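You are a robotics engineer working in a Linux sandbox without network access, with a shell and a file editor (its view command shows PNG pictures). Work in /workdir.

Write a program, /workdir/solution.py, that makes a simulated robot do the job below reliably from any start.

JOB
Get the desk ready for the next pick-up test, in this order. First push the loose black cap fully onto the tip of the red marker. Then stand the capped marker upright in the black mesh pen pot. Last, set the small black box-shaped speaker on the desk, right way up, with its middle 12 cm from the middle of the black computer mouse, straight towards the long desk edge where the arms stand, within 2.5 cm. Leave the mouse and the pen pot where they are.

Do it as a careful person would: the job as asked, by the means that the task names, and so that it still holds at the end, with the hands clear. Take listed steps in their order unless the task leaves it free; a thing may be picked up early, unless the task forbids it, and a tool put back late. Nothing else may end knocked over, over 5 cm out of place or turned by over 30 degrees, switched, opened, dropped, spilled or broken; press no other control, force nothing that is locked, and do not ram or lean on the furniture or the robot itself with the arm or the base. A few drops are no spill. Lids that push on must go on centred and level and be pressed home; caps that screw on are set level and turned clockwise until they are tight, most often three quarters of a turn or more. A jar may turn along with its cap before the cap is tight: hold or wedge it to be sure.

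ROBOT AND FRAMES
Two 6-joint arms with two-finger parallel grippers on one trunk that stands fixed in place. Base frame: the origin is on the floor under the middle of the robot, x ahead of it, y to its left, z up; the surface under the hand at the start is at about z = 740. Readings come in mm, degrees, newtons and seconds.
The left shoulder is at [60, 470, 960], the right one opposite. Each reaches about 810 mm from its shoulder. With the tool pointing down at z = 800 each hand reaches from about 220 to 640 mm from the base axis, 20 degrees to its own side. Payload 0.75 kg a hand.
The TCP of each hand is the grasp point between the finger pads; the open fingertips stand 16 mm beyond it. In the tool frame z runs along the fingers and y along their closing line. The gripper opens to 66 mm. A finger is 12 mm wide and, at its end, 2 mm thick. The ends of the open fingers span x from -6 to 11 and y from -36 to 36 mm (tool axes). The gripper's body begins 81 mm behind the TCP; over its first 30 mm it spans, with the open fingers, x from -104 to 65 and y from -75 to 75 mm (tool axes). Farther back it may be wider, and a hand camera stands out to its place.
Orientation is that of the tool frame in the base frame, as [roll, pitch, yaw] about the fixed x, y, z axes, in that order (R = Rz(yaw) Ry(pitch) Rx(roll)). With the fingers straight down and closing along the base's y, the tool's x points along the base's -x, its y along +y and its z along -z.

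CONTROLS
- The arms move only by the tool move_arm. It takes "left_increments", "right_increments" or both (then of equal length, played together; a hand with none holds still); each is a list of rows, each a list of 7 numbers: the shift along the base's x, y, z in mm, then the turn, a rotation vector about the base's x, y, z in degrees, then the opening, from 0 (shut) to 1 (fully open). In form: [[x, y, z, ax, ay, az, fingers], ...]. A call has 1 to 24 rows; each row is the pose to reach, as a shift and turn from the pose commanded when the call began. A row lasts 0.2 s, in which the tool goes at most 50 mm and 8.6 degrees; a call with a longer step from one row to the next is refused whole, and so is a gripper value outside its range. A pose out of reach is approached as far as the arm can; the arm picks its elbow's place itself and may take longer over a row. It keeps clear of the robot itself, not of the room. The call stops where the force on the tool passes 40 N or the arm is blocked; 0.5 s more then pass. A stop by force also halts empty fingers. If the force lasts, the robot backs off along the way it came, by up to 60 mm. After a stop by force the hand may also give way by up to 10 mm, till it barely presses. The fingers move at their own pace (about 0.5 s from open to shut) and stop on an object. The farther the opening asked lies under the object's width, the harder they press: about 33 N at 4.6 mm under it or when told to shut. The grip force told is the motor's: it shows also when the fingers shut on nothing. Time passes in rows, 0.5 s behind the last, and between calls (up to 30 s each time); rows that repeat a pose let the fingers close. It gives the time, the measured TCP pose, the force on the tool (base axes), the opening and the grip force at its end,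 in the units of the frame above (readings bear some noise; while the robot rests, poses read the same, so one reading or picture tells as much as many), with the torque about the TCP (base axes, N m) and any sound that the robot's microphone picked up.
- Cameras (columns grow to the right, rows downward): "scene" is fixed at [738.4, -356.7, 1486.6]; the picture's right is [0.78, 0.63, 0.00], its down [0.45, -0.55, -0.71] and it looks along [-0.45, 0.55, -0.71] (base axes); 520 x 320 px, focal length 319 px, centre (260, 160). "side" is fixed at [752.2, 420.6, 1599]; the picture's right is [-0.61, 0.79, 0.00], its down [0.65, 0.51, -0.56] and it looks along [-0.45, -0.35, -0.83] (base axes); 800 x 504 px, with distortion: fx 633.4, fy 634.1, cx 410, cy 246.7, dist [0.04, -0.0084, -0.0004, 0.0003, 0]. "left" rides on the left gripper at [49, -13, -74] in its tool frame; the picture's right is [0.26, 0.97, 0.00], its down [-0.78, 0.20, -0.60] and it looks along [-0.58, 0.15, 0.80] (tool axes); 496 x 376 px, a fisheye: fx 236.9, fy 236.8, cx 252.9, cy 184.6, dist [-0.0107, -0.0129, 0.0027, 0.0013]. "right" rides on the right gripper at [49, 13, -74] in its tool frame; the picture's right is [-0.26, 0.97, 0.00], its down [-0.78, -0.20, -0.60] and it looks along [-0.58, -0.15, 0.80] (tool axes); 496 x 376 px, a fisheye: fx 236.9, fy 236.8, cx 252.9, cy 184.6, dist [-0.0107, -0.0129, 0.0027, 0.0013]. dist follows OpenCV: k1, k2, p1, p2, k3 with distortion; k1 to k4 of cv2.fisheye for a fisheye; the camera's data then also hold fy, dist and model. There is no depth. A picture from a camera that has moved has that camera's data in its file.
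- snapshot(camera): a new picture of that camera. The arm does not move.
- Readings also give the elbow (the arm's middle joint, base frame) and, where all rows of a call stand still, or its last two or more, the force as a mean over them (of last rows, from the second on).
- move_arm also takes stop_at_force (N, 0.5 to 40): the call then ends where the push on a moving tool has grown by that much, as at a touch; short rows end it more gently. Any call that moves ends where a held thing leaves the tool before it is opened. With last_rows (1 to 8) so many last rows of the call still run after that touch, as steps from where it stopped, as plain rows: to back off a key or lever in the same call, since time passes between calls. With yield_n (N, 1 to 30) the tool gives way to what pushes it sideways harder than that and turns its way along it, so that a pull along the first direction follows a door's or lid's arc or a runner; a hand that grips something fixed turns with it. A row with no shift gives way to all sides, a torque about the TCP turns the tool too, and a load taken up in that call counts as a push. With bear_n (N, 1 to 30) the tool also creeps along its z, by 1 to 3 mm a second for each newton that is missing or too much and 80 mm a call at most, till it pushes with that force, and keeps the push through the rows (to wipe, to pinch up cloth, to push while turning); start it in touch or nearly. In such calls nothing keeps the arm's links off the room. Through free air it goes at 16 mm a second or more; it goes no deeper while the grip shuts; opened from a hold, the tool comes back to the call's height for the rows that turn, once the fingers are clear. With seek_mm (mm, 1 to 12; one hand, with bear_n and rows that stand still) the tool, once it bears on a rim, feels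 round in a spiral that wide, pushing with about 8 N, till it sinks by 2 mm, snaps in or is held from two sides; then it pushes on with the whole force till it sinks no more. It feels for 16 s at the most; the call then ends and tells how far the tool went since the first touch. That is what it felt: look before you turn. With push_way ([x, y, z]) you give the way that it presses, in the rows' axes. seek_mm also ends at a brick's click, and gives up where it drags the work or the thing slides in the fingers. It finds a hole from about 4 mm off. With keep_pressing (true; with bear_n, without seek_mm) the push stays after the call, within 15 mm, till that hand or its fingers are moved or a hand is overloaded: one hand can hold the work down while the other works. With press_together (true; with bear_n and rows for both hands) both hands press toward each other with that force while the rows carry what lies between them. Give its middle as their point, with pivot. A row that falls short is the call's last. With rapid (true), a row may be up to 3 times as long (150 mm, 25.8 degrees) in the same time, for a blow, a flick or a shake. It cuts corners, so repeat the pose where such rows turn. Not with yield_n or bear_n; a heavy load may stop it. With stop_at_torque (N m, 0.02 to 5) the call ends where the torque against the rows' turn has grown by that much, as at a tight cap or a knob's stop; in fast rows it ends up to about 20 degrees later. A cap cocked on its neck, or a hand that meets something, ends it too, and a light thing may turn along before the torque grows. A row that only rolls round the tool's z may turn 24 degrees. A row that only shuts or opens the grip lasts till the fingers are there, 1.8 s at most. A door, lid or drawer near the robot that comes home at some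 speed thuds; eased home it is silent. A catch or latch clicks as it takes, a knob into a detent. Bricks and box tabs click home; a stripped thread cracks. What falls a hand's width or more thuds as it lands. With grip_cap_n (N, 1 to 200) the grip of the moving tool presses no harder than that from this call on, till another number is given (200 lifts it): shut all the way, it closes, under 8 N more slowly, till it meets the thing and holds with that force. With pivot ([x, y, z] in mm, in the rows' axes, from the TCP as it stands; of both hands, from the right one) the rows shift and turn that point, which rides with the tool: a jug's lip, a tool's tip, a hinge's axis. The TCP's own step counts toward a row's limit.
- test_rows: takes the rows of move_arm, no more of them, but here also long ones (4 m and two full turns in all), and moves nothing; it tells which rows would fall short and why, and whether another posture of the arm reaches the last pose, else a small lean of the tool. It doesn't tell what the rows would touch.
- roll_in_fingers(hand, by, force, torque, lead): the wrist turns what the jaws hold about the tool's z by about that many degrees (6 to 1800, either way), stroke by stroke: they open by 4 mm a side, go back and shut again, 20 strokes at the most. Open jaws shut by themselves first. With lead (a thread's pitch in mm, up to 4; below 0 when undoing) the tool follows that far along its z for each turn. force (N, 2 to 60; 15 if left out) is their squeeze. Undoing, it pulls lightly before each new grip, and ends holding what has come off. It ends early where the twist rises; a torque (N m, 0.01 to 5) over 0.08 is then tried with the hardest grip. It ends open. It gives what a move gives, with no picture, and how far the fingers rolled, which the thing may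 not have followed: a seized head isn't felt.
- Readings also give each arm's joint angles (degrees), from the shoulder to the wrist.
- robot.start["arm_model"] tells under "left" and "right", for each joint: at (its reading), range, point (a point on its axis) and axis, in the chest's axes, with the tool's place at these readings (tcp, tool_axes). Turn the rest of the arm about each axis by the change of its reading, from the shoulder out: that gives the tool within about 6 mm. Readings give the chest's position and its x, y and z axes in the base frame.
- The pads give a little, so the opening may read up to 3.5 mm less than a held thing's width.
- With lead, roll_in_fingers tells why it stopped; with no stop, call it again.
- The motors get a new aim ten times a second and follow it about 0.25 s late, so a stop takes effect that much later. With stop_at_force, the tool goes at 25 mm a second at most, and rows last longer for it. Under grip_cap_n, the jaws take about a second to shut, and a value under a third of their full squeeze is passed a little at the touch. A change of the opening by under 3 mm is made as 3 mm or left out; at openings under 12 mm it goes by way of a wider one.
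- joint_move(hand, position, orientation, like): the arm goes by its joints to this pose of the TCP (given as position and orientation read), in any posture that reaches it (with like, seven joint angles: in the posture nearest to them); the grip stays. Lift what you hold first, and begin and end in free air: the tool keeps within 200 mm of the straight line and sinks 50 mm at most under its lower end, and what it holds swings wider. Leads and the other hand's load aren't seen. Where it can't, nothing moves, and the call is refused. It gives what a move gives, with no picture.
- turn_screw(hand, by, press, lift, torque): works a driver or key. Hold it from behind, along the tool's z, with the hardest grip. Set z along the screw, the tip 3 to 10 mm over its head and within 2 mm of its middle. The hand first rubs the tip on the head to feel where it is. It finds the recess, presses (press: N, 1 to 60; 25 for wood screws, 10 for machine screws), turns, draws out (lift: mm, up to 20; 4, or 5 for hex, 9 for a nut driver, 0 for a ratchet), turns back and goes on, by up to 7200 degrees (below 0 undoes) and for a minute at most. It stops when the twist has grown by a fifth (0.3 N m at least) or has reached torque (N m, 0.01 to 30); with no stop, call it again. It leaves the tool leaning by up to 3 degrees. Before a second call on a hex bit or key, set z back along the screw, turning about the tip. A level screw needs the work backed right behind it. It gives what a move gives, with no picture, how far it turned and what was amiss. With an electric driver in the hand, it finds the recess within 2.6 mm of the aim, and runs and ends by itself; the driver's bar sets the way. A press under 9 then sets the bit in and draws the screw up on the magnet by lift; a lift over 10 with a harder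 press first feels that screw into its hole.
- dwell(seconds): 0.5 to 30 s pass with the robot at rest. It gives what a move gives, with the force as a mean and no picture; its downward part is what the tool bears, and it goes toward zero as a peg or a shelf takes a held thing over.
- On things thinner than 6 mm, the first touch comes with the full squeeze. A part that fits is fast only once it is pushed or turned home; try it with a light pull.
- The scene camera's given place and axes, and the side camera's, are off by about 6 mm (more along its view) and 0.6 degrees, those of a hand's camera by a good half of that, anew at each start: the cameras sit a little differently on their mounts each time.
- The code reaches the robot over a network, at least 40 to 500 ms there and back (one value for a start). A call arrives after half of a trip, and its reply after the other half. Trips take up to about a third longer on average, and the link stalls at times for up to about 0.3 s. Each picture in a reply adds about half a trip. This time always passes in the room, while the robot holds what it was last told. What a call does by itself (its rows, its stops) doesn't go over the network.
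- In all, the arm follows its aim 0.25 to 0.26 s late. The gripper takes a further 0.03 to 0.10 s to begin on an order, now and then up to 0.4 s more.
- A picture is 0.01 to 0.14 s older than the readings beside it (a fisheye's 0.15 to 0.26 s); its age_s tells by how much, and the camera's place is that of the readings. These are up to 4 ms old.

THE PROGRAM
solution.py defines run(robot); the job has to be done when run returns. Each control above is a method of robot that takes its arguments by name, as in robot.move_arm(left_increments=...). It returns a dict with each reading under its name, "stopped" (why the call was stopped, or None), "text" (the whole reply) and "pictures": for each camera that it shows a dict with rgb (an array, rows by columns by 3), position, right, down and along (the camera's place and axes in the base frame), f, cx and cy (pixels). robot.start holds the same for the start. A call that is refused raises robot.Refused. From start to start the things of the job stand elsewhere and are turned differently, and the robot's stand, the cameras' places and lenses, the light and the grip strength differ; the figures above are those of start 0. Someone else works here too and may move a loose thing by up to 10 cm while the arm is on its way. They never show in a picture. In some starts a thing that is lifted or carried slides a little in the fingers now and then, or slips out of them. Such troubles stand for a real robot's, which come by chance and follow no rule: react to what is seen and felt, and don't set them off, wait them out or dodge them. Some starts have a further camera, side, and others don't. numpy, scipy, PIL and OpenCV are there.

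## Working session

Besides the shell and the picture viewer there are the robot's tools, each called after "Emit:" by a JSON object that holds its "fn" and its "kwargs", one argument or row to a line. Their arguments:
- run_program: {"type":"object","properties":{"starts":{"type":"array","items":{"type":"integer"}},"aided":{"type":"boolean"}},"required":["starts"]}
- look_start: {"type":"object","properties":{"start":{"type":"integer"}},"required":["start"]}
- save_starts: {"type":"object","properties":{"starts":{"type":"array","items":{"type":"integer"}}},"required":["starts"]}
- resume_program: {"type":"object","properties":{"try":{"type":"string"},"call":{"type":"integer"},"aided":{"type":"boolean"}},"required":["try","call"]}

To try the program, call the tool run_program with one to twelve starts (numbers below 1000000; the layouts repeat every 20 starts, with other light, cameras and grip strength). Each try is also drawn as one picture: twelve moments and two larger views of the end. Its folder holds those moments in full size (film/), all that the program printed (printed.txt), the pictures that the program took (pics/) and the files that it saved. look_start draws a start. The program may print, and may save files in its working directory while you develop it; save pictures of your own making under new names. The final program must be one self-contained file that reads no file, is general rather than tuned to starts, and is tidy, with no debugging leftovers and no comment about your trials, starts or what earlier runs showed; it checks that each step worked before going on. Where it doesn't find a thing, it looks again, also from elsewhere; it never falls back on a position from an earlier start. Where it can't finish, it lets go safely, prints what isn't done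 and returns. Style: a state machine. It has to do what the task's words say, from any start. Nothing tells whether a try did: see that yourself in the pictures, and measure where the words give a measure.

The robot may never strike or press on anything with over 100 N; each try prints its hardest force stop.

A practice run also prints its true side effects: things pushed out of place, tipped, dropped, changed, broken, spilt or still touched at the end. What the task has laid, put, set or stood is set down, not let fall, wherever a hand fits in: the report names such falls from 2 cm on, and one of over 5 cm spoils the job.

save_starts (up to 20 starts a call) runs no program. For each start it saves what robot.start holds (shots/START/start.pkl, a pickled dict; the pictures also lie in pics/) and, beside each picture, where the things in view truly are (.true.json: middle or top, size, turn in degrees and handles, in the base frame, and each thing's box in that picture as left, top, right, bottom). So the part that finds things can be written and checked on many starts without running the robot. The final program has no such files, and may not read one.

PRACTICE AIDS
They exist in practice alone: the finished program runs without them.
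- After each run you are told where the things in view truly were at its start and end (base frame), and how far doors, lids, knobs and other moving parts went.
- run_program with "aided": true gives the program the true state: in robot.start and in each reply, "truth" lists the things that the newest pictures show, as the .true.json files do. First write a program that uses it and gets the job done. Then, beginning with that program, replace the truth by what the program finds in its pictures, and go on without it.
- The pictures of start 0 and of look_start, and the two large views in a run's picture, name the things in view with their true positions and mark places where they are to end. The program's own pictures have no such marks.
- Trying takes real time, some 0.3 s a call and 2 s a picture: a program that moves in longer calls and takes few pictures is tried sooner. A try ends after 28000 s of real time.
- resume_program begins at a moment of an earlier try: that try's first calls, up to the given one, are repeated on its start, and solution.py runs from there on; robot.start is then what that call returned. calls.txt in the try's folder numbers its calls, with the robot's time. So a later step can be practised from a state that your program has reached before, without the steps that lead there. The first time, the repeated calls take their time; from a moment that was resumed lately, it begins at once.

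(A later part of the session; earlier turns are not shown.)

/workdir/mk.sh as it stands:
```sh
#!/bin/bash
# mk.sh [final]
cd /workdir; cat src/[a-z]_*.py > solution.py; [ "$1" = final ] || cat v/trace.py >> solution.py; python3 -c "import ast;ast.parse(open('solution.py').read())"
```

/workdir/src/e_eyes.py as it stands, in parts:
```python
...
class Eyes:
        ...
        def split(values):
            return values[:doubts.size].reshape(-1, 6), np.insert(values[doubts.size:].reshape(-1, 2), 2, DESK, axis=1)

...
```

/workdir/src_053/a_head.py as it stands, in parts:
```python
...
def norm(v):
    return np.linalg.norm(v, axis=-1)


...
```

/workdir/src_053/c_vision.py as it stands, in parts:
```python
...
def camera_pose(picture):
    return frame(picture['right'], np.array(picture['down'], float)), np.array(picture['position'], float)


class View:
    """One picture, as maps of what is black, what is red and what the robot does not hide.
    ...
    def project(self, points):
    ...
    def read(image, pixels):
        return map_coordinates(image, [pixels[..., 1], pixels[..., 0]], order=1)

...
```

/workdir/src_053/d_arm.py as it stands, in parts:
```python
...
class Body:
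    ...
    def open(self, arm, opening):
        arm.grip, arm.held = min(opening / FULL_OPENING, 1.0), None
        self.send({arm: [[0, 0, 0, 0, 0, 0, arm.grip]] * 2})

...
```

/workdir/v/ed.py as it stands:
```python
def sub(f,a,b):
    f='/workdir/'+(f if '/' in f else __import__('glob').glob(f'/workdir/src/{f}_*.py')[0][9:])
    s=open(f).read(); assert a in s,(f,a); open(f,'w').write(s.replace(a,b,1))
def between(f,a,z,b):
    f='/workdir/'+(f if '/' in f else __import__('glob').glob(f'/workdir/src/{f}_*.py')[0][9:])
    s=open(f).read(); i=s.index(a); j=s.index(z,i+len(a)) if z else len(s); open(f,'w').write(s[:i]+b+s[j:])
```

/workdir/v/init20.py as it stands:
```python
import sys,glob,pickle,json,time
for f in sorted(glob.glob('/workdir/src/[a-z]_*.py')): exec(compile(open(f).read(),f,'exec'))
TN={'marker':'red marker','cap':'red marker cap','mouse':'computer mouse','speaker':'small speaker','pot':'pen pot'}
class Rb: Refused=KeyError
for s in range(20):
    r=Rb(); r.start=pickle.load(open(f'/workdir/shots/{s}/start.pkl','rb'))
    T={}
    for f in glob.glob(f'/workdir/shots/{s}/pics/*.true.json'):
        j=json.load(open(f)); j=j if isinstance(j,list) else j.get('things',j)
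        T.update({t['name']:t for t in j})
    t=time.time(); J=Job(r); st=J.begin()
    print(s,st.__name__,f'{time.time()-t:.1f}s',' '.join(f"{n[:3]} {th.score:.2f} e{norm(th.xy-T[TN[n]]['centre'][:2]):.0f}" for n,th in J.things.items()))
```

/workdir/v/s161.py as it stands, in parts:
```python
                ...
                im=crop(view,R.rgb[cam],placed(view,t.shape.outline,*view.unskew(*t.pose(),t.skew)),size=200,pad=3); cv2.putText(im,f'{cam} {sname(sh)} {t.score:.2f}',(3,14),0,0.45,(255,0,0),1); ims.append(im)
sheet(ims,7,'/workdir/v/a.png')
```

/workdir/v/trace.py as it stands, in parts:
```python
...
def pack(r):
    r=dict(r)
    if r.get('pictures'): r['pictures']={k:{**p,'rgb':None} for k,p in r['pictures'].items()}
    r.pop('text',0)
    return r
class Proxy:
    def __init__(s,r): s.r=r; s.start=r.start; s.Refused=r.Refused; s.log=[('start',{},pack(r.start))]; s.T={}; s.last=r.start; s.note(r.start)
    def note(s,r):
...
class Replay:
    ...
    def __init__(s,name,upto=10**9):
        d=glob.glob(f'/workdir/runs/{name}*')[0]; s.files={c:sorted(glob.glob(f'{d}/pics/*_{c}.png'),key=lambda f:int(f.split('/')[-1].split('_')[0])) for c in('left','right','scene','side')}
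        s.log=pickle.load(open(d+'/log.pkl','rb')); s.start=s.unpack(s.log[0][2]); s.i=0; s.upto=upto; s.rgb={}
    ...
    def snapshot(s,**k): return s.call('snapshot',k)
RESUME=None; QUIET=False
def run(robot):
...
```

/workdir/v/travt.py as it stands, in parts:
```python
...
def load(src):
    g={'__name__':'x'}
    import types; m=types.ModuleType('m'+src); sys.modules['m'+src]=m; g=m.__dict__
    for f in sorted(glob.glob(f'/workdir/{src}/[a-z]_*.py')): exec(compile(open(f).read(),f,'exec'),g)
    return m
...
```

Emit:
{"fn": "run_program", "kwargs": {
  "starts": [232,233,234,235,236,237,238,239,241,253,257,244]
}}

```text
start 232: the program ran to its end; ended at 414 s after 294 calls; force stops 0; side effects: none; picture: runs/055_start232/film.png
truly, at the start (base frame, mm): red marker middle [413.0, -50.0, 746.0], turned -90.0 degrees; pen pot middle [320.0, 239.0, 789.0], turned 173.0 degrees; small speaker middle [554.0, 105.0, 750.0], turned -147.0 degrees; desk top [595.0, -400.0, 740.0], turned -90.0 degrees; computer mouse middle [604.0, -84.0, 760.0], turned -89.0 degrees; red marker cap middle [500.0, -70.0, 765.0], turned -90.0 degrees; mouse mat middle [520.0, 270.0, 742.0], turned -87.0 degrees; main mouse button middle [630.0, -71.0, 763.0], turned to -0.0 degrees (shut 0.0, open 2.0); menu mouse button middle [634.0, -96.0, 762.0], turned to -0.0 degrees (shut 0.0, open 2.0); scroll wheel middle [635.0, -83.0, 761.0], turned to -0.0 degrees (shut 0.0, open 360.0)
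truly, at the end (base frame, mm): red marker middle [309.0, 219.0, 807.0], turned -112.0 degrees; pen pot middle [320.0, 239.0, 789.0], turned 173.0 degrees; small speaker middle [488.0, -86.0, 750.0], turned -139.0 degrees; desk top [595.0, -400.0, 740.0], turned -90.0 degrees; computer mouse middle [604.0, -84.0, 760.0], turned -89.0 degrees; red marker cap middle [305.0, 209.0, 856.0], turned -135.0 degrees; mouse mat middle [520.0, 270.0, 742.0], turned -87.0 degrees; small usb plug middle [592.0, -412.0, 772.0], turned -2.0 degrees; board usb socket middle [591.0, -449.0, 772.0], slid to 0.0 (shut 0.0, open 0.0); menu mouse button middle [634.0, -96.0, 762.0], turned to -0.0 degrees (shut 0.0, open 2.0); scroll wheel middle [635.0, -83.0, 761.0], turned to -0.0 degrees (shut 0.0, open 360.0); main mouse button middle [630.0, -71.0, 763.0], turned to -0.0 degrees (shut 0.0, open 2.0); usb cable middle [665.0, -285.0, 747.0]; round power plug middle [645.0, -434.0, 774.0], turned -2.0 degrees
truly, parts that move: main mouse button turns from 0 (shut) to 2 (open) degrees: -0 at the start, -0 to -0 on the way, -0 at the end; menu mouse button turns from 0 (shut) to 2 (open) degrees: -0 at the start, -0 to -0 on the way, -0 at the end; scroll wheel turns from 0 (shut) to 360 (open) degrees: -0 at the start, -0 to -0 on the way, -0 at the end; second alt key slides from 0 (shut) to 2 (open) mm: -0 at the start, -0 to -0 on the way, -0 at the end; second ctrl key slides from 0 (shut) to 2 (open) mm: -0 at the start, -0 to -0 on the way, -0 at the end; space key slides from 0 (shut) to 2 (open) mm: -0 at the start, -0 to -0 on the way, -0 at the end; alt key slides from 0 (shut) to 2 (open) mm: -0 at the start, -0 to -0 on the way, -0 at the end; second charger bay slides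 from 0 (shut) to 0 (open) mm: -0 at the start, -0 to -0 on the way, -0 at the end
survey: moved meanwhile: speaker
The desk is ready.

start 233: the program ran to its end; ended at 713 s after 348 calls; force stops 0; side effects: none; picture: runs/055_start233/film.png
truly, at the start (base frame, mm): red marker middle [463.0, 50.0, 746.0], turned -90.0 degrees; pen pot middle [452.0, 180.0, 789.0], turned -35.0 degrees; small speaker middle [674.0, 130.0, 750.0], turned -30.0 degrees; desk top [645.0, -300.0, 740.0], turned -90.0 degrees; computer mouse middle [665.0, -49.0, 760.0], turned -89.0 degrees; red marker cap middle [550.0, 30.0, 765.0], turned -90.0 degrees; mouse mat middle [570.0, 370.0, 742.0], turned -87.0 degrees
truly, at the end (base frame, mm): red marker middle [451.0, 168.0, 807.0], turned -97.0 degrees; pen pot middle [452.0, 180.0, 789.0], turned -35.0 degrees; small speaker middle [542.0, -50.0, 750.0], turned -35.0 degrees; desk top [645.0, -300.0, 740.0], turned -90.0 degrees; computer mouse middle [665.0, -49.0, 760.0], turned -89.0 degrees; red marker cap middle [451.0, 168.0, 857.0], turned -168.0 degrees; mouse mat middle [570.0, 370.0, 742.0], turned -87.0 degrees; small usb plug middle [642.0, -312.0, 772.0], turned -2.0 degrees; board usb socket middle [641.0, -349.0, 772.0], slid to 0.0 (shut 0.0, open 0.0); round power plug middle [695.0, -334.0, 774.0], turned -2.0 degrees; first signal lead middle [584.0, -520.0, 779.0]; first lead plug middle [556.0, -526.0, 756.0], turned -70.0 degrees; green circuit board middle [676.0, -393.0, 769.0], turned -92.0 degrees; wide tape strip middle [600.0, -476.0, 740.0], turned -90.0 degrees; board power socket middle [695.0, -350.0, 774.0], slid to 0.0 (shut 0.0, open 0.0)
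truly, parts that move: main mouse button turns from 0 (shut) to 2 (open) degrees: -0 at the start, -0 to -0 on the way, -0 at the end; scroll wheel turns from 0 (shut) to 360 (open) degrees: -0 at the start, -0 to -0 on the way, -0 at the end; menu mouse button turns from 0 (shut) to 2 (open) degrees: -0 at the start, -0 to -0 on the way, -0 at the end; board usb socket slides from 0 (shut) to 0 (open) mm: 0 at the start, 0 to 0 on the way, 0 at the end; back arrow key slides from 0 (shut) to 2 (open) mm: -0 at the start, -0 to -0 on the way, -0 at the end; down arrow key slides from 0 (shut) to 2 (open) mm: -0 at the start, -0 to -0 on the way, -0 at the end; second alt key slides from 0 (shut) to 2 (open) mm: -0 at the start, -0 to -0 on the way, -0 at the end; second ctrl key slides from 0 (shut) to 2 (open) mm: -0 at the start, -0 to -0 on the way, -0 at the end
fetch_parts: moved meanwhile: marker
The desk is ready.

start 234: the program ran to its end; ended at 499 s after 318 calls; force stops 0; side effects: none; picture: runs/055_start234/film.png
truly, at the start (base frame, mm): red marker middle [413.0, -50.0, 746.0], turned -90.0 degrees; pen pot middle [297.0, 88.0, 789.0], turned -51.0 degrees; small speaker middle [490.0, 101.0, 750.0], turned -113.0 degrees; desk top [595.0, -400.0, 740.0], turned -90.0 degrees; computer mouse middle [476.0, -202.0, 760.0], turned -89.0 degrees; main mouse button middle [502.0, -189.0, 763.0], turned to -0.0 degrees (shut 0.0, open 2.0); red marker cap middle [500.0, -70.0, 765.0], turned -90.0 degrees; scroll wheel middle [507.0, -201.0, 761.0], turned to -0.0 degrees (shut 0.0, open 360.0); menu mouse button middle [506.0, -214.0, 762.0], turned to -0.0 degrees (shut 0.0, open 2.0); mouse mat middle [520.0, 270.0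, 742.0], turned -87.0 degrees; small usb plug middle [592.0, -412.0, 772.0], turned -2.0 degrees
truly, at the end (base frame, mm): red marker middle [304.0, 66.0, 807.0], turned -66.0 degrees; pen pot middle [297.0, 88.0, 789.0], turned -51.0 degrees; small speaker middle [355.0, -203.0, 750.0], turned 129.0 degrees; desk top [595.0, -400.0, 740.0], turned -90.0 degrees; computer mouse middle [476.0, -202.0, 760.0], turned -89.0 degrees; red marker cap middle [306.0, 56.0, 856.0], turned 34.0 degrees; menu mouse button middle [506.0, -214.0, 762.0], turned to -0.0 degrees (shut 0.0, open 2.0); main mouse button middle [502.0, -189.0, 763.0], turned to -0.0 degrees (shut 0.0, open 2.0); scroll wheel middle [507.0, -201.0, 761.0], turned to -0.0 degrees (shut 0.0, open 360.0); mouse mat middle [520.0, 270.0, 742.0], turned -87.0 degrees; small usb plug middle [592.0, -412.0, 772.0], turned -2.0 degrees; usb cable middle [665.0, -285.0, 747.0]; round power plug middle [645.0, -434.0, 774.0], turned -2.0 degrees; board power socket middle [645.0, -450.0, 774.0], slid to 0.0 (shut 0.0, open 0.0); seventh lead plug middle [626.0, -488.0, 785.0], turned -92.0 degrees; eighth lead plug middle [619.0, -500.0, 785.0], turned -92.0 degrees
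truly, parts that move: main mouse button turns from 0 (shut) to 2 (open) degrees: -0 at the start, -0 to -0 on the way, -0 at the end; scroll wheel turns from 0 (shut) to 360 (open) degrees: -0 at the start, -0 to -0 on the way, -0 at the end; menu mouse button turns from 0 (shut) to 2 (open) degrees: -0 at the start, -0 to -0 on the way, -0 at the end; back arrow key slides from 0 (shut) to 2 (open) mm: -0 at the start, -0 to -0 on the way, -0 at the end; second alt key slides from 0 (shut) to 2 (open) mm: -0 at the start, -0 to -0 on the way, -0 at the end; space key slides from 0 (shut) to 2 (open) mm: -0 at the start, -0 to -0 on the way, -0 at the end; down arrow key slides from 0 (shut) to 2 (open) mm: -0 at the start, -0 to -0 on the way, -0 at the end; second ctrl key slides from 0 (shut) to 2 (open) mm: -0 at the start, -0 to -0 on the way, -0 at the end
fetch_parts: moved meanwhile: marker
The desk is ready.

start 235: the program ran to its end; ended at 548 s after 319 calls; force stops 0; side effects: none; picture: runs/055_start235/film.png
truly, at the start (base frame, mm): red marker middle [413.0, 0.0, 746.0], turned -90.0 degrees; pen pot middle [328.0, 128.0, 789.0], turned 178.0 degrees; small speaker middle [452.0, 123.0, 750.0], turned 170.0 degrees; desk top [595.0, -350.0, 740.0], turned -90.0 degrees; computer mouse middle [553.0, -146.0, 760.0], turned -89.0 degrees; red marker cap middle [500.0, -20.0, 765.0], turned -90.0 degrees; main mouse button middle [579.0, -132.0, 763.0], turned to -0.0 degrees (shut 0.0, open 2.0); scroll wheel middle [584.0, -144.0, 761.0], turned to -0.0 degrees (shut 0.0, open 360.0); menu mouse button middle [583.0, -157.0, 762.0], turned to -0.0 degrees (shut 0.0, open 2.0)
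truly, at the end (base frame, mm): red marker middle [349.0, 135.0, 807.0], turned 21.0 degrees; pen pot middle [328.0, 128.0, 789.0], turned 178.0 degrees; small speaker middle [437.0, -146.0, 750.0], turned -143.0 degrees; desk top [595.0, -350.0, 740.0], turned -90.0 degrees; computer mouse middle [553.0, -146.0, 760.0], turned -89.0 degrees; red marker cap middle [359.0, 140.0, 856.0], turned -7.0 degrees; mouse mat middle [520.0, 320.0, 742.0], turned -87.0 degrees; menu mouse button middle [583.0, -157.0, 762.0], turned to -0.0 degrees (shut 0.0, open 2.0); main mouse button middle [579.0, -132.0, 763.0], turned to -0.0 degrees (shut 0.0, open 2.0); scroll wheel middle [584.0, -144.0, 761.0], turned to -0.0 degrees (shut 0.0, open 360.0); small usb plug middle [592.0, -362.0, 772.0], turned -2.0 degrees; round power plug middle [645.0, -384.0, 774.0], turned -2.0 degrees; usb cable middle [665.0, -235.0, 747.0]; green circuit board middle [626.0, -443.0, 769.0], turned -92.0 degrees; wide tape strip middle [550.0, -526.0, 740.0], turned -90.0 degrees
truly, parts that move: main mouse button turns from 0 (shut) to 2 (open) degrees: -0 at the start, -0 to -0 on the way, -0 at the end; scroll wheel turns from 0 (shut) to 360 (open) degrees: -0 at the start, -0 to -0 on the way, -0 at the end; menu mouse button turns from 0 (shut) to 2 (open) degrees: -0 at the start, -0 to -0 on the way, -0 at the end; back arrow key slides from 0 (shut) to 2 (open) mm: -0 at the start, -0 to -0 on the way, -0 at the end; second alt key slides from 0 (shut) to 2 (open) mm: -0 at the start, -0 to -0 on the way, -0 at the end; down arrow key slides from 0 (shut) to 2 (open) mm: -0 at the start, -0 to -0 on the way, -0 at the end; second ctrl key slides from 0 (shut) to 2 (open) mm: -0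 at the start, -0 to -0 on the way, -0 at the end; space key slides from 0 (shut) to 2 (open) mm: -0 at the start, -0 to -0 on the way, -0 at the end
pass_on: the hand cannot get at the desk
The desk is ready.

start 236: the program ran to its end; ended at 459 s after 246 calls; force stops 0; side effects: none; picture: runs/055_start236/film.png
truly, at the start (base frame, mm): red marker middle [463.0, 0.0, 746.0], turned -90.0 degrees; pen pot middle [398.0, 265.0, 789.0], turned 84.0 degrees; small speaker middle [451.0, 61.0, 750.0], turned 46.0 degrees; desk top [645.0, -350.0, 740.0], turned -90.0 degrees; computer mouse middle [679.0, -36.0, 760.0], turned -89.0 degrees; red marker cap middle [550.0, -20.0, 765.0], turned -90.0 degrees; mouse mat middle [570.0, 320.0, 742.0], turned -87.0 degrees
truly, at the end (base frame, mm): red marker middle [395.0, 242.0, 807.0], turned -94.0 degrees; pen pot middle [398.0, 265.0, 789.0], turned 84.0 degrees; small speaker middle [555.0, -41.0, 750.0], turned 59.0 degrees; desk top [645.0, -350.0, 740.0], turned -90.0 degrees; computer mouse middle [679.0, -36.0, 760.0], turned -89.0 degrees; red marker cap middle [394.0, 231.0, 856.0], turned -122.0 degrees; mouse mat middle [570.0, 320.0, 742.0], turned -87.0 degrees; small usb plug middle [642.0, -362.0, 772.0], turned -2.0 degrees
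truly, parts that move: main mouse button turns from 0 (shut) to 2 (open) degrees: -0 at the start, -0 to -0 on the way, -0 at the end; menu mouse button turns from 0 (shut) to 2 (open) degrees: -0 at the start, -0 to -0 on the way, -0 at the end; scroll wheel turns from 0 (shut) to 360 (open) degrees: -0 at the start, -0 to -0 on the way, -0 at the end; back arrow key slides from 0 (shut) to 2 (open) mm: -0 at the start, -0 to -0 on the way, -0 at the end; down arrow key slides from 0 (shut) to 2 (open) mm: -0 at the start, -0 to -0 on the way, -0 at the end; second alt key slides from 0 (shut) to 2 (open) mm: -0 at the start, -0 to -0 on the way, -0 at the end; second ctrl key slides from 0 (shut) to 2 (open) mm: -0 at the start, -0 to -0 on the way, -0 at the end; space key slides from 0 (shut) to 2 (open) mm: -0 at the start, -0 to -0 on the way, -0 at the end
The desk is ready.

start 237: the program ran to its end; ended at 504 s after 297 calls; force stops 0; side effects: none; picture: runs/055_start237/film.png
truly, at the start (base frame, mm): red marker middle [413.0, -50.0, 746.0], turned -90.0 degrees; pen pot middle [284.0, 133.0, 789.0], turned -39.0 degrees; small speaker middle [640.0, 74.0, 750.0], turned -74.0 degrees; desk top [595.0, -400.0, 740.0], turned -90.0 degrees; computer mouse middle [615.0, -205.0, 760.0], turned -89.0 degrees; red marker cap middle [500.0, -70.0, 765.0], turned -90.0 degrees; main mouse button middle [641.0, -192.0, 763.0], turned to -0.0 degrees (shut 0.0, open 2.0); scroll wheel middle [646.0, -204.0, 761.0], turned to -0.0 degrees (shut 0.0, open 360.0); menu mouse button middle [645.0, -217.0, 762.0], turned to -0.0 degrees (shut 0.0, open 2.0); mouse mat middle [520.0, 270.0, 742.0], turned -87.0 degrees
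truly, at the end (base frame, mm): red marker middle [275.0, 112.0, 807.0], turned -109.0 degrees; pen pot middle [284.0, 133.0, 789.0], turned -39.0 degrees; small speaker middle [502.0, -199.0, 750.0], turned -40.0 degrees; desk top [595.0, -400.0, 740.0], turned -90.0 degrees; computer mouse middle [615.0, -205.0, 760.0], turned -89.0 degrees; red marker cap middle [272.0, 103.0, 856.0], turned -151.0 degrees; mouse mat middle [520.0, 270.0, 742.0], turned -87.0 degrees; small usb plug middle [592.0, -412.0, 772.0], turned -2.0 degrees; main mouse button middle [641.0, -192.0, 763.0], turned to -0.0 degrees (shut 0.0, open 2.0); menu mouse button middle [645.0, -217.0, 762.0], turned to -0.0 degrees (shut 0.0, open 2.0); scroll wheel middle [646.0, -204.0, 761.0], turned to -0.0 degrees (shut 0.0, open 360.0); usb cable middle [665.0, -285.0, 747.0]; round power plug middle [645.0, -434.0, 774.0], turned -2.0 degrees; board power socket middle [645.0, -450.0, 774.0], slid to 0.0 (shut 0.0, open 0.0); seventh lead plug middle [626.0, -488.0, 785.0], turned -92.0 degrees; eighth lead plug middle [619.0, -500.0, 785.0], turned -92.0 degrees
truly, parts that move: main mouse button turns from 0 (shut) to 2 (open) degrees: -0 at the start, -0 to -0 on the way, -0 at the end; scroll wheel turns from 0 (shut) to 360 (open) degrees: -0 at the start, -0 to -0 on the way, -0 at the end; menu mouse button turns from 0 (shut) to 2 (open) degrees: -0 at the start, -0 to -0 on the way, -0 at the end; back arrow key slides from 0 (shut) to 2 (open) mm: -0 at the start, -0 to -0 on the way, -0 at the end; second alt key slides from 0 (shut) to 2 (open) mm: -0 at the start, -0 to -0 on the way, -0 at the end; down arrow key slides from 0 (shut) to 2 (open) mm: -0 at the start, -0 to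 -0 on the way, -0 at the end; second ctrl key slides from 0 (shut) to 2 (open) mm: -0 at the start, -0 to -0 on the way, -0 at the end; space key slides from 0 (shut) to 2 (open) mm: -0 at the start, -0 to -0 on the way, -0 at the end
The desk is ready.

start 238: the program ran to its end; ended at 681 s after 412 calls; force stops 0; side effects: none; picture: runs/055_start238/film.png
truly, at the start (base frame, mm): red marker middle [413.0, -50.0, 746.0], turned -90.0 degrees; pen pot middle [405.0, 29.0, 789.0], turned -83.0 degrees; small speaker middle [632.0, 80.0, 750.0], turned 54.0 degrees; desk top [595.0, -400.0, 740.0], turned -90.0 degrees; computer mouse middle [467.0, -124.0, 760.0], turned -89.0 degrees; main mouse button middle [493.0, -111.0, 763.0], turned to -0.0 degrees (shut 0.0, open 2.0); menu mouse button middle [497.0, -136.0, 762.0], turned to -0.0 degrees (shut 0.0, open 2.0); scroll wheel middle [498.0, -123.0, 761.0], turned to -0.0 degrees (shut 0.0, open 360.0); red marker cap middle [500.0, -70.0, 765.0], turned -90.0 degrees; mouse mat middle [520.0, 270.0, 742.0], turned -87.0 degrees
truly, at the end (base frame, mm): red marker middle [408.0, 4.0, 807.0], turned 7.0 degrees; pen pot middle [405.0, 28.0, 789.0], turned -83.0 degrees; small speaker middle [338.0, -120.0, 750.0], turned 41.0 degrees; desk top [595.0, -400.0, 740.0], turned -90.0 degrees; computer mouse middle [467.0, -124.0, 760.0], turned -89.0 degrees; red marker cap middle [408.0, -6.0, 856.0], turned -72.0 degrees; menu mouse button middle [497.0, -136.0, 762.0], turned to -0.0 degrees (shut 0.0, open 2.0); scroll wheel middle [498.0, -123.0, 761.0], turned to -0.0 degrees (shut 0.0, open 360.0); main mouse button middle [493.0, -111.0, 763.0], turned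 to -0.0 degrees (shut 0.0, open 2.0); mouse mat middle [520.0, 270.0, 742.0], turned -87.0 degrees; small usb plug middle [592.0, -412.0, 772.0], turned -2.0 degrees; board usb socket middle [591.0, -449.0, 772.0], slid to 0.0 (shut 0.0, open 0.0); usb cable middle [665.0, -285.0, 747.0]; round power plug middle [645.0, -434.0, 774.0], turned -2.0 degrees; board power socket middle [645.0, -450.0, 774.0], slid to 0.0 (shut 0.0, open 0.0); seventh lead plug middle [626.0, -489.0, 785.0], turned -92.0 degrees
truly, parts that move: main mouse button turns from 0 (shut) to 2 (open) degrees: -0 at the start, -0 to -0 on the way, -0 at the end; menu mouse button turns from 0 (shut) to 2 (open) degrees: -0 at the start, -0 to -0 on the way, -0 at the end; scroll wheel turns from 0 (shut) to 360 (open) degrees: -0 at the start, -0 to -0 on the way, -0 at the end; board usb socket slides from 0 (shut) to 0 (open) mm: 0 at the start, 0 to 0 on the way, 0 at the end; board power socket slides from 0 (shut) to 0 (open) mm: 0 at the start, 0 to 0 on the way, 0 at the end; down arrow key slides from 0 (shut) to 2 (open) mm: -0 at the start, -0 to -0 on the way, -0 at the end; back arrow key slides from 0 (shut) to 2 (open) mm: -0 at the start, -0 to -0 on the way, -0 at the end; forward arrow key slides from 0 (shut) to 2 (open) mm: -0 at the start, -0 to -0 on the way, -0 at the end
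pass_on: the marker has slipped out of the right hand
fetch_parts: moved meanwhile: marker
The desk is ready.

start 239: the program ran to its end; ended at 570 s after 308 calls; force stops 0; side effects: none; picture: runs/055_start239/film.png
truly, at the start (base frame, mm): red marker middle [463.0, 0.0, 746.0], turned -90.0 degrees; pen pot middle [392.0, 183.0, 789.0], turned -180.0 degrees; small speaker middle [483.0, 158.0, 750.0], turned -125.0 degrees; desk top [645.0, -350.0, 740.0], turned -90.0 degrees; computer mouse middle [561.0, -103.0, 760.0], turned -89.0 degrees; red marker cap middle [550.0, -20.0, 765.0], turned -90.0 degrees; main mouse button middle [587.0, -90.0, 763.0], turned to -0.0 degrees (shut 0.0, open 2.0); menu mouse button middle [591.0, -115.0, 762.0], turned to -0.0 degrees (shut 0.0, open 2.0); scroll wheel middle [592.0, -102.0, 761.0], turned to -0.0 degrees (shut 0.0, open 360.0)
truly, at the end (base frame, mm): red marker middle [383.0, 162.0, 807.0], turned -113.0 degrees; pen pot middle [392.0, 183.0, 789.0], turned -180.0 degrees; small speaker middle [444.0, -105.0, 750.0], turned -19.0 degrees; desk top [645.0, -350.0, 740.0], turned -90.0 degrees; computer mouse middle [561.0, -103.0, 760.0], turned -89.0 degrees; red marker cap middle [378.0, 153.0, 856.0], turned -135.0 degrees; mouse mat middle [570.0, 320.0, 742.0], turned -87.0 degrees; menu mouse button middle [591.0, -115.0, 762.0], turned to -0.0 degrees (shut 0.0, open 2.0); scroll wheel middle [592.0, -102.0, 761.0], turned to -0.0 degrees (shut 0.0, open 360.0); main mouse button middle [587.0, -90.0, 763.0], turned to -0.0 degrees (shut 0.0, open 2.0); small usb plug middle [642.0, -362.0, 772.0], turned -2.0 degrees
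truly, parts that move: main mouse button turns from 0 (shut) to 2 (open) degrees: -0 at the start, -0 to -0 on the way, -0 at the end; menu mouse button turns from 0 (shut) to 2 (open) degrees: -0 at the start, -0 to -0 on the way, -0 at the end; scroll wheel turns from 0 (shut) to 360 (open) degrees: -0 at the start, -0 to -0 on the way, -0 at the end; back arrow key slides from 0 (shut) to 2 (open) mm: -0 at the start, -0 to -0 on the way, -0 at the end; second alt key slides from 0 (shut) to 2 (open) mm: -0 at the start, -0 to -0 on the way, -0 at the end; second ctrl key slides from 0 (shut) to 2 (open) mm: -0 at the start, -0 to -0 on the way, -0 at the end; space key slides from 0 (shut) to 2 (open) mm: -0 at the start, -0 to -0 on the way, -0 at the end; alt key slides from 0 (shut) to 2 (open) mm: -0 at the start, -0 to -0 on the way, -0 at the end
The desk is ready.

start 241: the program ran to its end; ended at 633 s after 316 calls; force stops 0; side effects: none; picture: runs/055_start241/film.png
truly, at the start (base frame, mm): red marker middle [413.0, 0.0, 746.0], turned -90.0 degrees; pen pot middle [437.0, 79.0, 789.0], turned 167.0 degrees; small speaker middle [646.0, 113.0, 750.0], turned 170.0 degrees; desk top [595.0, -350.0, 740.0], turned -90.0 degrees; computer mouse middle [505.0, -84.0, 760.0], turned -89.0 degrees; red marker cap middle [500.0, -20.0, 765.0], turned -90.0 degrees; main mouse button middle [531.0, -71.0, 763.0], turned to -0.0 degrees (shut 0.0, open 2.0); menu mouse button middle [535.0, -96.0, 762.0], turned to -0.0 degrees (shut 0.0, open 2.0); scroll wheel middle [536.0, -83.0, 761.0], turned to -0.0 degrees (shut 0.0, open 360.0); mouse mat middle [520.0, 320.0, 742.0], turned -87.0 degrees
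truly, at the end (base frame, mm): red marker middle [423.0, 60.0, 807.0], turned -117.0 degrees; pen pot middle [437.0, 79.0, 789.0], turned 167.0 degrees; small speaker middle [386.0, -78.0, 750.0], turned 149.0 degrees; desk top [595.0, -350.0, 740.0], turned -90.0 degrees; computer mouse middle [505.0, -84.0, 760.0], turned -89.0 degrees; red marker cap middle [418.0, 52.0, 856.0], turned -97.0 degrees; mouse mat middle [520.0, 320.0, 742.0], turned -87.0 degrees; menu mouse button middle [535.0, -96.0, 762.0], turned to -0.0 degrees (shut 0.0, open 2.0); scroll wheel middle [536.0, -83.0, 761.0], turned to -0.0 degrees (shut 0.0, open 360.0); main mouse button middle [531.0, -71.0, 763.0], turned to -0.0 degrees (shut 0.0, open 2.0); small usb plug middle [592.0, -362.0, 772.0], turned -2.0 degrees; board usb socket middle [591.0, -399.0, 772.0], slid to 0.0 (shut 0.0, open 0.0); round power plug middle [645.0, -384.0, 774.0], turned -2.0 degrees; seventh lead plug middle [626.0, -439.0, 785.0], turned -92.0 degrees; eighth lead plug middle [618.0, -450.0, 785.0], turned -92.0 degrees; usb cable middle [665.0, -235.0, 747.0]
truly, parts that move: main mouse button turns from 0 (shut) to 2 (open) degrees: -0 at the start, -0 to -0 on the way, -0 at the end; menu mouse button turns from 0 (shut) to 2 (open) degrees: -0 at the start, -0 to -0 on the way, -0 at the end; scroll wheel turns from 0 (shut) to 360 (open) degrees: -0 at the start, -0 to -0 on the way, -0 at the end; board usb socket slides from 0 (shut) to 0 (open) mm: 0 at the start, 0 to 0 on the way, 0 at the end; second charger bay slides from 0 (shut) to 0 (open) mm: -0 at the start, -0 to -0 on the way, -0 at the end; first charger bay slides from 0 (shut) to 0 (open) mm: -0 at the start, -0 to -0 on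 the way, -0 at the end; ctrl key slides from 0 (shut) to 2 (open) mm: -0 at the start, -0 to -0 on the way, -0 at the end; board power socket slides from 0 (shut) to 0 (open) mm: 0 at the start, 0 to 0 on the way, 0 at the end
The desk is ready.

start 253: the program ran to its end; ended at 427 s after 231 calls; force stops 0; side effects: none; picture: runs/055_start253/film.png
truly, at the start (base frame, mm): red marker middle [463.0, 50.0, 746.0], turned -90.0 degrees; pen pot middle [452.0, 180.0, 789.0], turned -35.0 degrees; small speaker middle [674.0, 130.0, 750.0], turned -30.0 degrees; desk top [645.0, -300.0, 740.0], turned -90.0 degrees; computer mouse middle [665.0, -49.0, 760.0], turned -89.0 degrees; red marker cap middle [550.0, 30.0, 765.0], turned -90.0 degrees; mouse mat middle [570.0, 370.0, 742.0], turned -87.0 degrees
truly, at the end (base frame, mm): red marker middle [448.0, 168.0, 807.0], turned -106.0 degrees; pen pot middle [452.0, 180.0, 789.0], turned -35.0 degrees; small speaker middle [542.0, -53.0, 750.0], turned -40.0 degrees; desk top [645.0, -300.0, 740.0], turned -90.0 degrees; computer mouse middle [665.0, -49.0, 760.0], turned -89.0 degrees; red marker cap middle [448.0, 168.0, 857.0], turned -167.0 degrees; mouse mat middle [570.0, 370.0, 742.0], turned -87.0 degrees; small usb plug middle [642.0, -312.0, 772.0], turned -2.0 degrees; first signal lead middle [584.0, -520.0, 779.0]; round power plug middle [695.0, -334.0, 774.0], turned -2.0 degrees; green circuit board middle [676.0, -393.0, 769.0], turned -92.0 degrees; wide tape strip middle [600.0, -476.0, 740.0], turned -90.0 degrees; board power socket middle [695.0, -350.0, 774.0], slid to 0.0 (shut 0.0, open 0.0)
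truly, parts that move: main mouse button turns from 0 (shut) to 2 (open) degrees: -0 at the start, -0 to -0 on the way, -0 at the end; scroll wheel turns from 0 (shut) to 360 (open) degrees: -0 at the start, -0 to -0 on the way, -0 at the end; menu mouse button turns from 0 (shut) to 2 (open) degrees: -0 at the start, -0 to -0 on the way, -0 at the end; back arrow key slides from 0 (shut) to 2 (open) mm: -0 at the start, -0 to -0 on the way, -0 at the end; down arrow key slides from 0 (shut) to 2 (open) mm: -0 at the start, -0 to -0 on the way, -0 at the end; second alt key slides from 0 (shut) to 2 (open) mm: -0 at the start, -0 to -0 on the way, -0 at the end; second ctrl key slides from 0 (shut) to 2 (open) mm: -0 at the start, -0 to -0 on the way, -0 at the end; board power socket slides from 0 (shut) to 0 (open) mm: 0 at the start, 0 to 0 on the way, 0 at the end
The desk is ready.

start 257: the program ran to its end; ended at 504 s after 322 calls; force stops 0; side effects: none; picture: runs/055_start257/film.png
truly, at the start (base frame, mm): red marker middle [413.0, -50.0, 746.0], turned -90.0 degrees; pen pot middle [284.0, 133.0, 789.0], turned -39.0 degrees; small speaker middle [640.0, 74.0, 750.0], turned -74.0 degrees; desk top [595.0, -400.0, 740.0], turned -90.0 degrees; computer mouse middle [615.0, -205.0, 760.0], turned -89.0 degrees; red marker cap middle [500.0, -70.0, 765.0], turned -90.0 degrees; mouse mat middle [520.0, 270.0, 742.0], turned -87.0 degrees; main mouse button middle [641.0, -192.0, 763.0], turned to -0.0 degrees (shut 0.0, open 2.0); scroll wheel middle [646.0, -204.0, 761.0], turned to -0.0 degrees (shut 0.0, open 360.0); menu mouse button middle [645.0, -217.0, 762.0], turned to -0.0 degrees (shut 0.0, open 2.0)
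truly, at the end (base frame, mm): red marker middle [272.0, 113.0, 807.0], turned -117.0 degrees; pen pot middle [284.0, 133.0, 789.0], turned -39.0 degrees; small speaker middle [498.0, -204.0, 750.0], turned -39.0 degrees; desk top [595.0, -400.0, 740.0], turned -90.0 degrees; computer mouse middle [615.0, -205.0, 760.0], turned -89.0 degrees; red marker cap middle [267.0, 105.0, 856.0], turned -157.0 degrees; mouse mat middle [520.0, 270.0, 742.0], turned -87.0 degrees; small usb plug middle [592.0, -412.0, 772.0], turned -2.0 degrees; main mouse button middle [641.0, -192.0, 763.0], turned to -0.0 degrees (shut 0.0, open 2.0); menu mouse button middle [645.0, -217.0, 762.0], turned to -0.0 degrees (shut 0.0, open 2.0); scroll wheel middle [646.0, -204.0, 761.0], turned to -0.0 degrees (shut 0.0, open 360.0); board usb socket middle [591.0, -449.0, 772.0], slid to 0.0 (shut 0.0, open 0.0); usb cable middle [665.0, -285.0, 747.0]; round power plug middle [645.0, -434.0, 774.0], turned -2.0 degrees; board power socket middle [645.0, -450.0, 774.0], slid to 0.0 (shut 0.0, open 0.0); seventh lead plug middle [626.0, -488.0, 785.0], turned -92.0 degrees
truly, parts that move: main mouse button turns from 0 (shut) to 2 (open) degrees: -0 at the start, -0 to -0 on the way, -0 at the end; scroll wheel turns from 0 (shut) to 360 (open) degrees: -0 at the start, -0 to -0 on the way, -0 at the end; menu mouse button turns from 0 (shut) to 2 (open) degrees: -0 at the start, -0 to -0 on the way, -0 at the end; board usb socket slides from 0 (shut) to 0 (open) mm: 0 at the start, 0 to 0 on the way, 0 at the end; back arrow key slides from 0 (shut) to 2 (open) mm: -0 at the start, -0 to -0 on the way, -0 at the end; second alt key slides from 0 (shut) to 2 (open) mm: -0 at the start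, -0 to -0 on the way, -0 at the end; down arrow key slides from 0 (shut) to 2 (open) mm: -0 at the start, -0 to -0 on the way, -0 at the end; space key slides from 0 (shut) to 2 (open) mm: -0 at the start, -0 to -0 on the way, -0 at the end
The desk is ready.

start 244: the program ran to its end; ended at 749 s after 367 calls; force stops 0; side effects: none; picture: runs/055_start244/film.png
truly, at the start (base frame, mm): red marker middle [463.0, 50.0, 746.0], turned -90.0 degrees; pen pot middle [325.0, 84.0, 789.0], turned 171.0 degrees; small speaker middle [510.0, 162.0, 750.0], turned 103.0 degrees; desk top [645.0, -300.0, 740.0], turned -90.0 degrees; computer mouse middle [677.0, 40.0, 760.0], turned -89.0 degrees; red marker cap middle [550.0, 30.0, 765.0], turned -90.0 degrees
truly, at the end (base frame, mm): red marker middle [313.0, 63.0, 807.0], turned -118.0 degrees; pen pot middle [325.0, 84.0, 789.0], turned 171.0 degrees; small speaker middle [554.0, 43.0, 750.0], turned 140.0 degrees; desk top [645.0, -300.0, 740.0], turned -90.0 degrees; computer mouse middle [677.0, 40.0, 760.0], turned -89.0 degrees; red marker cap middle [309.0, 56.0, 857.0], turned -146.0 degrees; mouse mat middle [570.0, 370.0, 742.0], turned -87.0 degrees; small usb plug middle [642.0, -312.0, 772.0], turned -2.0 degrees; eighth lead plug middle [669.0, -400.0, 785.0], turned -92.0 degrees; first signal lead middle [584.0, -520.0, 779.0]; first lead plug middle [556.0, -526.0, 756.0], turned -70.0 degrees; round power plug middle [695.0, -334.0, 774.0], turned -2.0 degrees; green circuit board middle [676.0, -393.0, 769.0], turned -92.0 degrees; wide tape strip middle [600.0, -476.0, 740.0], turned -90.0 degrees; board power socket middle [695.0, -350.0, 774.0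], slid to 0.0 (shut 0.0, open 0.0)
truly, parts that move: main mouse button turns from 0 (shut) to 2 (open) degrees: -0 at the start, -0 to -0 on the way, -0 at the end; scroll wheel turns from 0 (shut) to 360 (open) degrees: -0 at the start, -0 to -0 on the way, -0 at the end; menu mouse button turns from 0 (shut) to 2 (open) degrees: -0 at the start, -0 to -0 on the way, -0 at the end; back arrow key slides from 0 (shut) to 2 (open) mm: -0 at the start, -0 to -0 on the way, -0 at the end; second alt key slides from 0 (shut) to 2 (open) mm: -0 at the start, -0 to -0 on the way, -0 at the end; space key slides from 0 (shut) to 2 (open) mm: -0 at the start, -0 to -0 on the way, -0 at the end; second ctrl key slides from 0 (shut) to 2 (open) mm: -0 at the start, -0 to -0 on the way, -0 at the end; down arrow key slides from 0 (shut) to 2 (open) mm: -0 at the start, -0 to -0 on the way, -0 at the end
fetch_parts: moved meanwhile: marker
The desk is ready.
```

```bash
cd /workdir; cat > v/ends.py <<'EOF'
import glob,json,sys,re
for f in sorted(glob.glob('/workdir/src/[a-c]_*.py')): exec(compile(open(f).read(),f,'exec'))
END={220:(437,-43),221:(384,-88),222:(349,-111),223:(515,-138),224:(552,41),225:(512,-97),226:(518,-54),227:(336,-120),228:(375,-156),229:(491,-140),230:(305,-179),231:(301,-182),
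232:(488,-86),233:(542,-50),234:(355,-203),235:(437,-146),236:(555,-41),237:(502,-199),238:(338,-120),239:(444,-105),241:(386,-78),253:(542,-53),257:(498,-204),244:(554,43)}
tiles=[]
for s,xy in END.items():
    d=glob.glob(f'/workdir/runs/05[45]_start{s}')[0]; row=[]
    for cam in ('side','right','scene'):
        fs=sorted(glob.glob(f'{d}/pics/*_{cam}.png'),key=lambda f:int(f.split('/')[-1].split('_')[0]))
        if not fs or len(row)==2: continue
        p=json.load(open(fs[-1][:-4]+'.json')); im=cv2.imread(fs[-1]); p['rgb']=im[...,::-1]
        v=View(p,*camera_pose(p)); c=np.array([*xy,750.]); px=v.project(c); r=int(v.focal[0]*62/norm(c-v.eye))
        t=cv2.getRectSubPix(im,(2*r,2*r),tuple(map(float,px))); t=cv2.resize(t,(130,130),interpolation=cv2.INTER_CUBIC)
        t=np.uint8(255*(t/255.)**0.7); cv2.putText(t,f'{s} {cam}',(2,12),0,0.42,(0,0,255),1); row.append(t)
    tiles.append(np.hstack(row))
cv2.imwrite('/workdir/v/a.png',np.vstack([np.hstack(tiles[i:i+4]) for i in range(0,24,4)]))
EOF
python3 v/ends.py
```

```text
(no output)
```

View /workdir/v/a.png

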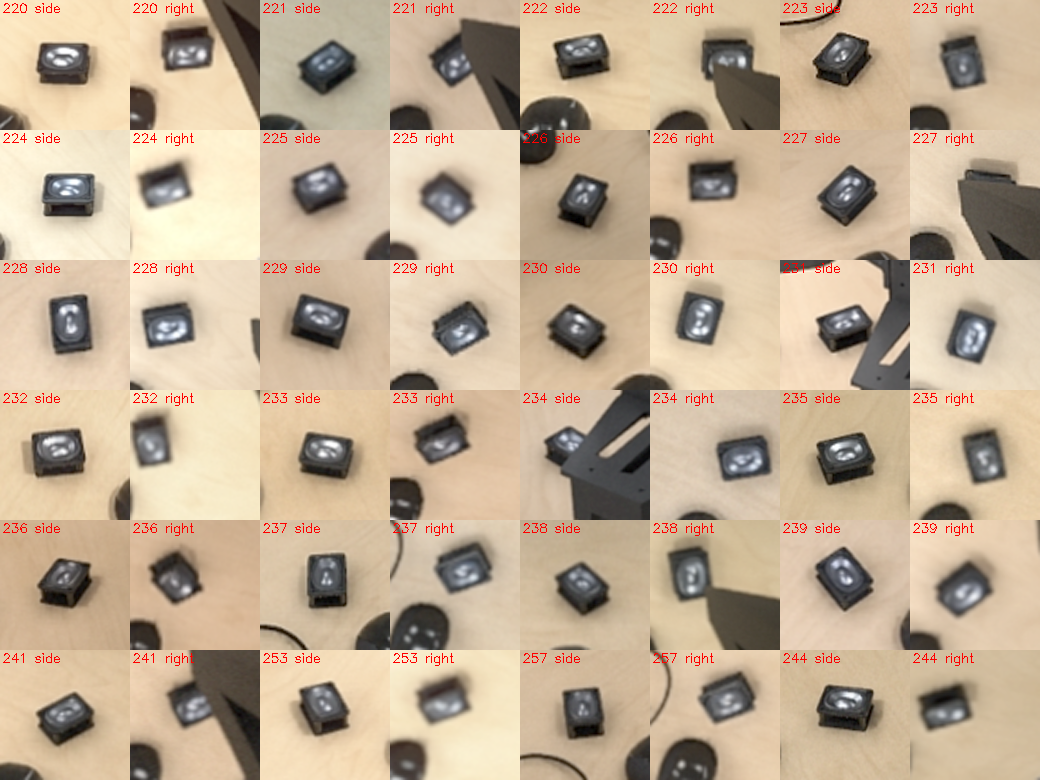

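```bash
cd /workdir; n=0; m=0; for d in runs/*/; do if [ -d $d/pics ]; then if ls $d/pics | grep -q side; then n=$((n+1)); else m=$((m+1)); echo -n "$d($(ls $d/pics | wc -l)) "; fi; fi; done; echo; echo with $n without $m; grep -l "NOSIDE\|pop('side'" runs/*/solution.py 2>/dev/null | tr '\n' ' '; for s in shots/*; do ls $s/pics | grep -c side.png; done | tr '\n' ' '
```

```text
runs/006_start3/(46) runs/007_start3/(14) runs/008_start3/(18) runs/009_start3/(10) runs/010_start3/(18) runs/014_start17/(2) runs/015_start17/(34) runs/016_start17/(14) runs/039_start41/(6) runs/040_start46/(2) 
with 210 without 10
1 1 1 1 1 1 1 1 1 1 1 1 1 1 1 1 1 1 1 1 
```

```bash
cd /workdir; sed "s/    T={}/    T={}; r.start['pictures'].pop('side')/" v/init20.py > v/init20n.py; python3 v/init20n.py
```

```text
0 survey 4.2s mou 0.82 e5 pot 0.83 e1 spe 0.93 e4 mar 0.76 e4
1 choose 4.9s mou 1.15 e5 pot 0.78 e5 spe 0.83 e3 mar 1.10 e6 cap 0.95 e4
2 choose 4.7s mou 1.08 e4 pot 0.88 e4 spe 0.92 e4 mar 0.93 e6 cap 0.48 e5
3 choose 5.0s mou 0.78 e3 pot 1.05 e5 spe 0.78 e3 mar 0.42 e6 cap 0.60 e4
4 survey 4.4s mou 0.62 e6 pot 1.06 e6 spe 0.84 e9 mar 0.89 e8
5 choose 4.6s mou 0.87 e6 pot 1.04 e5 spe 0.97 e6 mar 1.00 e6 cap 0.50 e6
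6 choose 4.9s mou 0.76 e13 pot 0.73 e9 spe 1.28 e11 mar 1.41 e11 cap 0.78 e12
7 choose 4.3s mou 1.33 e3 pot 0.64 e1 spe 0.89 e2 mar 1.32 e4 cap 1.00 e3
8 choose 4.2s mou 1.12 e4 pot 0.91 e4 spe 0.69 e3 mar 0.43 e5 cap 0.60 e3
9 choose 3.9s mou 0.92 e3 pot 0.71 e3 spe 0.52 e3 mar 1.07 e4 cap 0.49 e6
10 choose 3.8s mou 1.32 e3 pot 0.72 e1 spe 1.29 e3 mar 1.44 e1 cap 0.76 e4
11 choose 4.4s mou 1.40 e9 pot 1.00 e5 spe 1.22 e7 mar 1.51 e9 cap 0.94 e8
12 choose 4.0s mou 0.80 e3 pot 0.91 e2 spe 0.48 e3 mar 1.10 e6 cap 0.71 e5
13 choose 4.7s mou 0.80 e4 pot 0.70 e5 spe 0.74 e5 mar 0.86 e5 cap 0.78 e5
14 choose 4.7s mou 1.43 e8 pot 1.13 e5 spe 1.51 e7 mar 1.25 e7 cap 0.38 e7
15 choose 4.7s mou 1.52 e3 pot 1.14 e4 spe 1.23 e4 mar 1.09 e3 cap 0.92 e4
16 choose 3.9s mou 0.97 e5 pot 0.89 e6 spe 0.96 e6 mar 0.49 e6 cap 0.83 e5
17 choose 4.3s mou 0.83 e10 pot 0.86 e4 spe 0.88 e9 mar 0.96 e7 cap 0.47 e10
18 choose 4.1s mou 1.09 e2 pot 0.96 e2 spe 0.90 e1 mar 1.08 e3 cap 0.36 e2
19 choose 4.3s mou 0.95 e3 pot 0.90 e4 spe 0.64 e4 mar 0.74 e4 cap 0.60 e5
```

```bash
cd /workdir; python3 - <<'EOF'
exec(open('/workdir/v/ed.py').read())
sub('v/trace.py',"def __init__(s,r): s.r=r; s.start=r.start; s.Refused=r.Refused; s.log=[('start',{},pack(r.start))]","def __init__(s,r): s.r=r; s.start={**r.start,'pictures':{k:p for k,p in r.start['pictures'].items() if not(NOSIDE and k=='side')}}; s.Refused=r.Refused; s.log=[('start',{},pack(s.start))]")
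sub('v/trace.py',"RESUME=None;","NOSIDE=True\nRESUME=None;")
EOF
./mk.sh; cp -r src src_056
```

```text
(no output)
```

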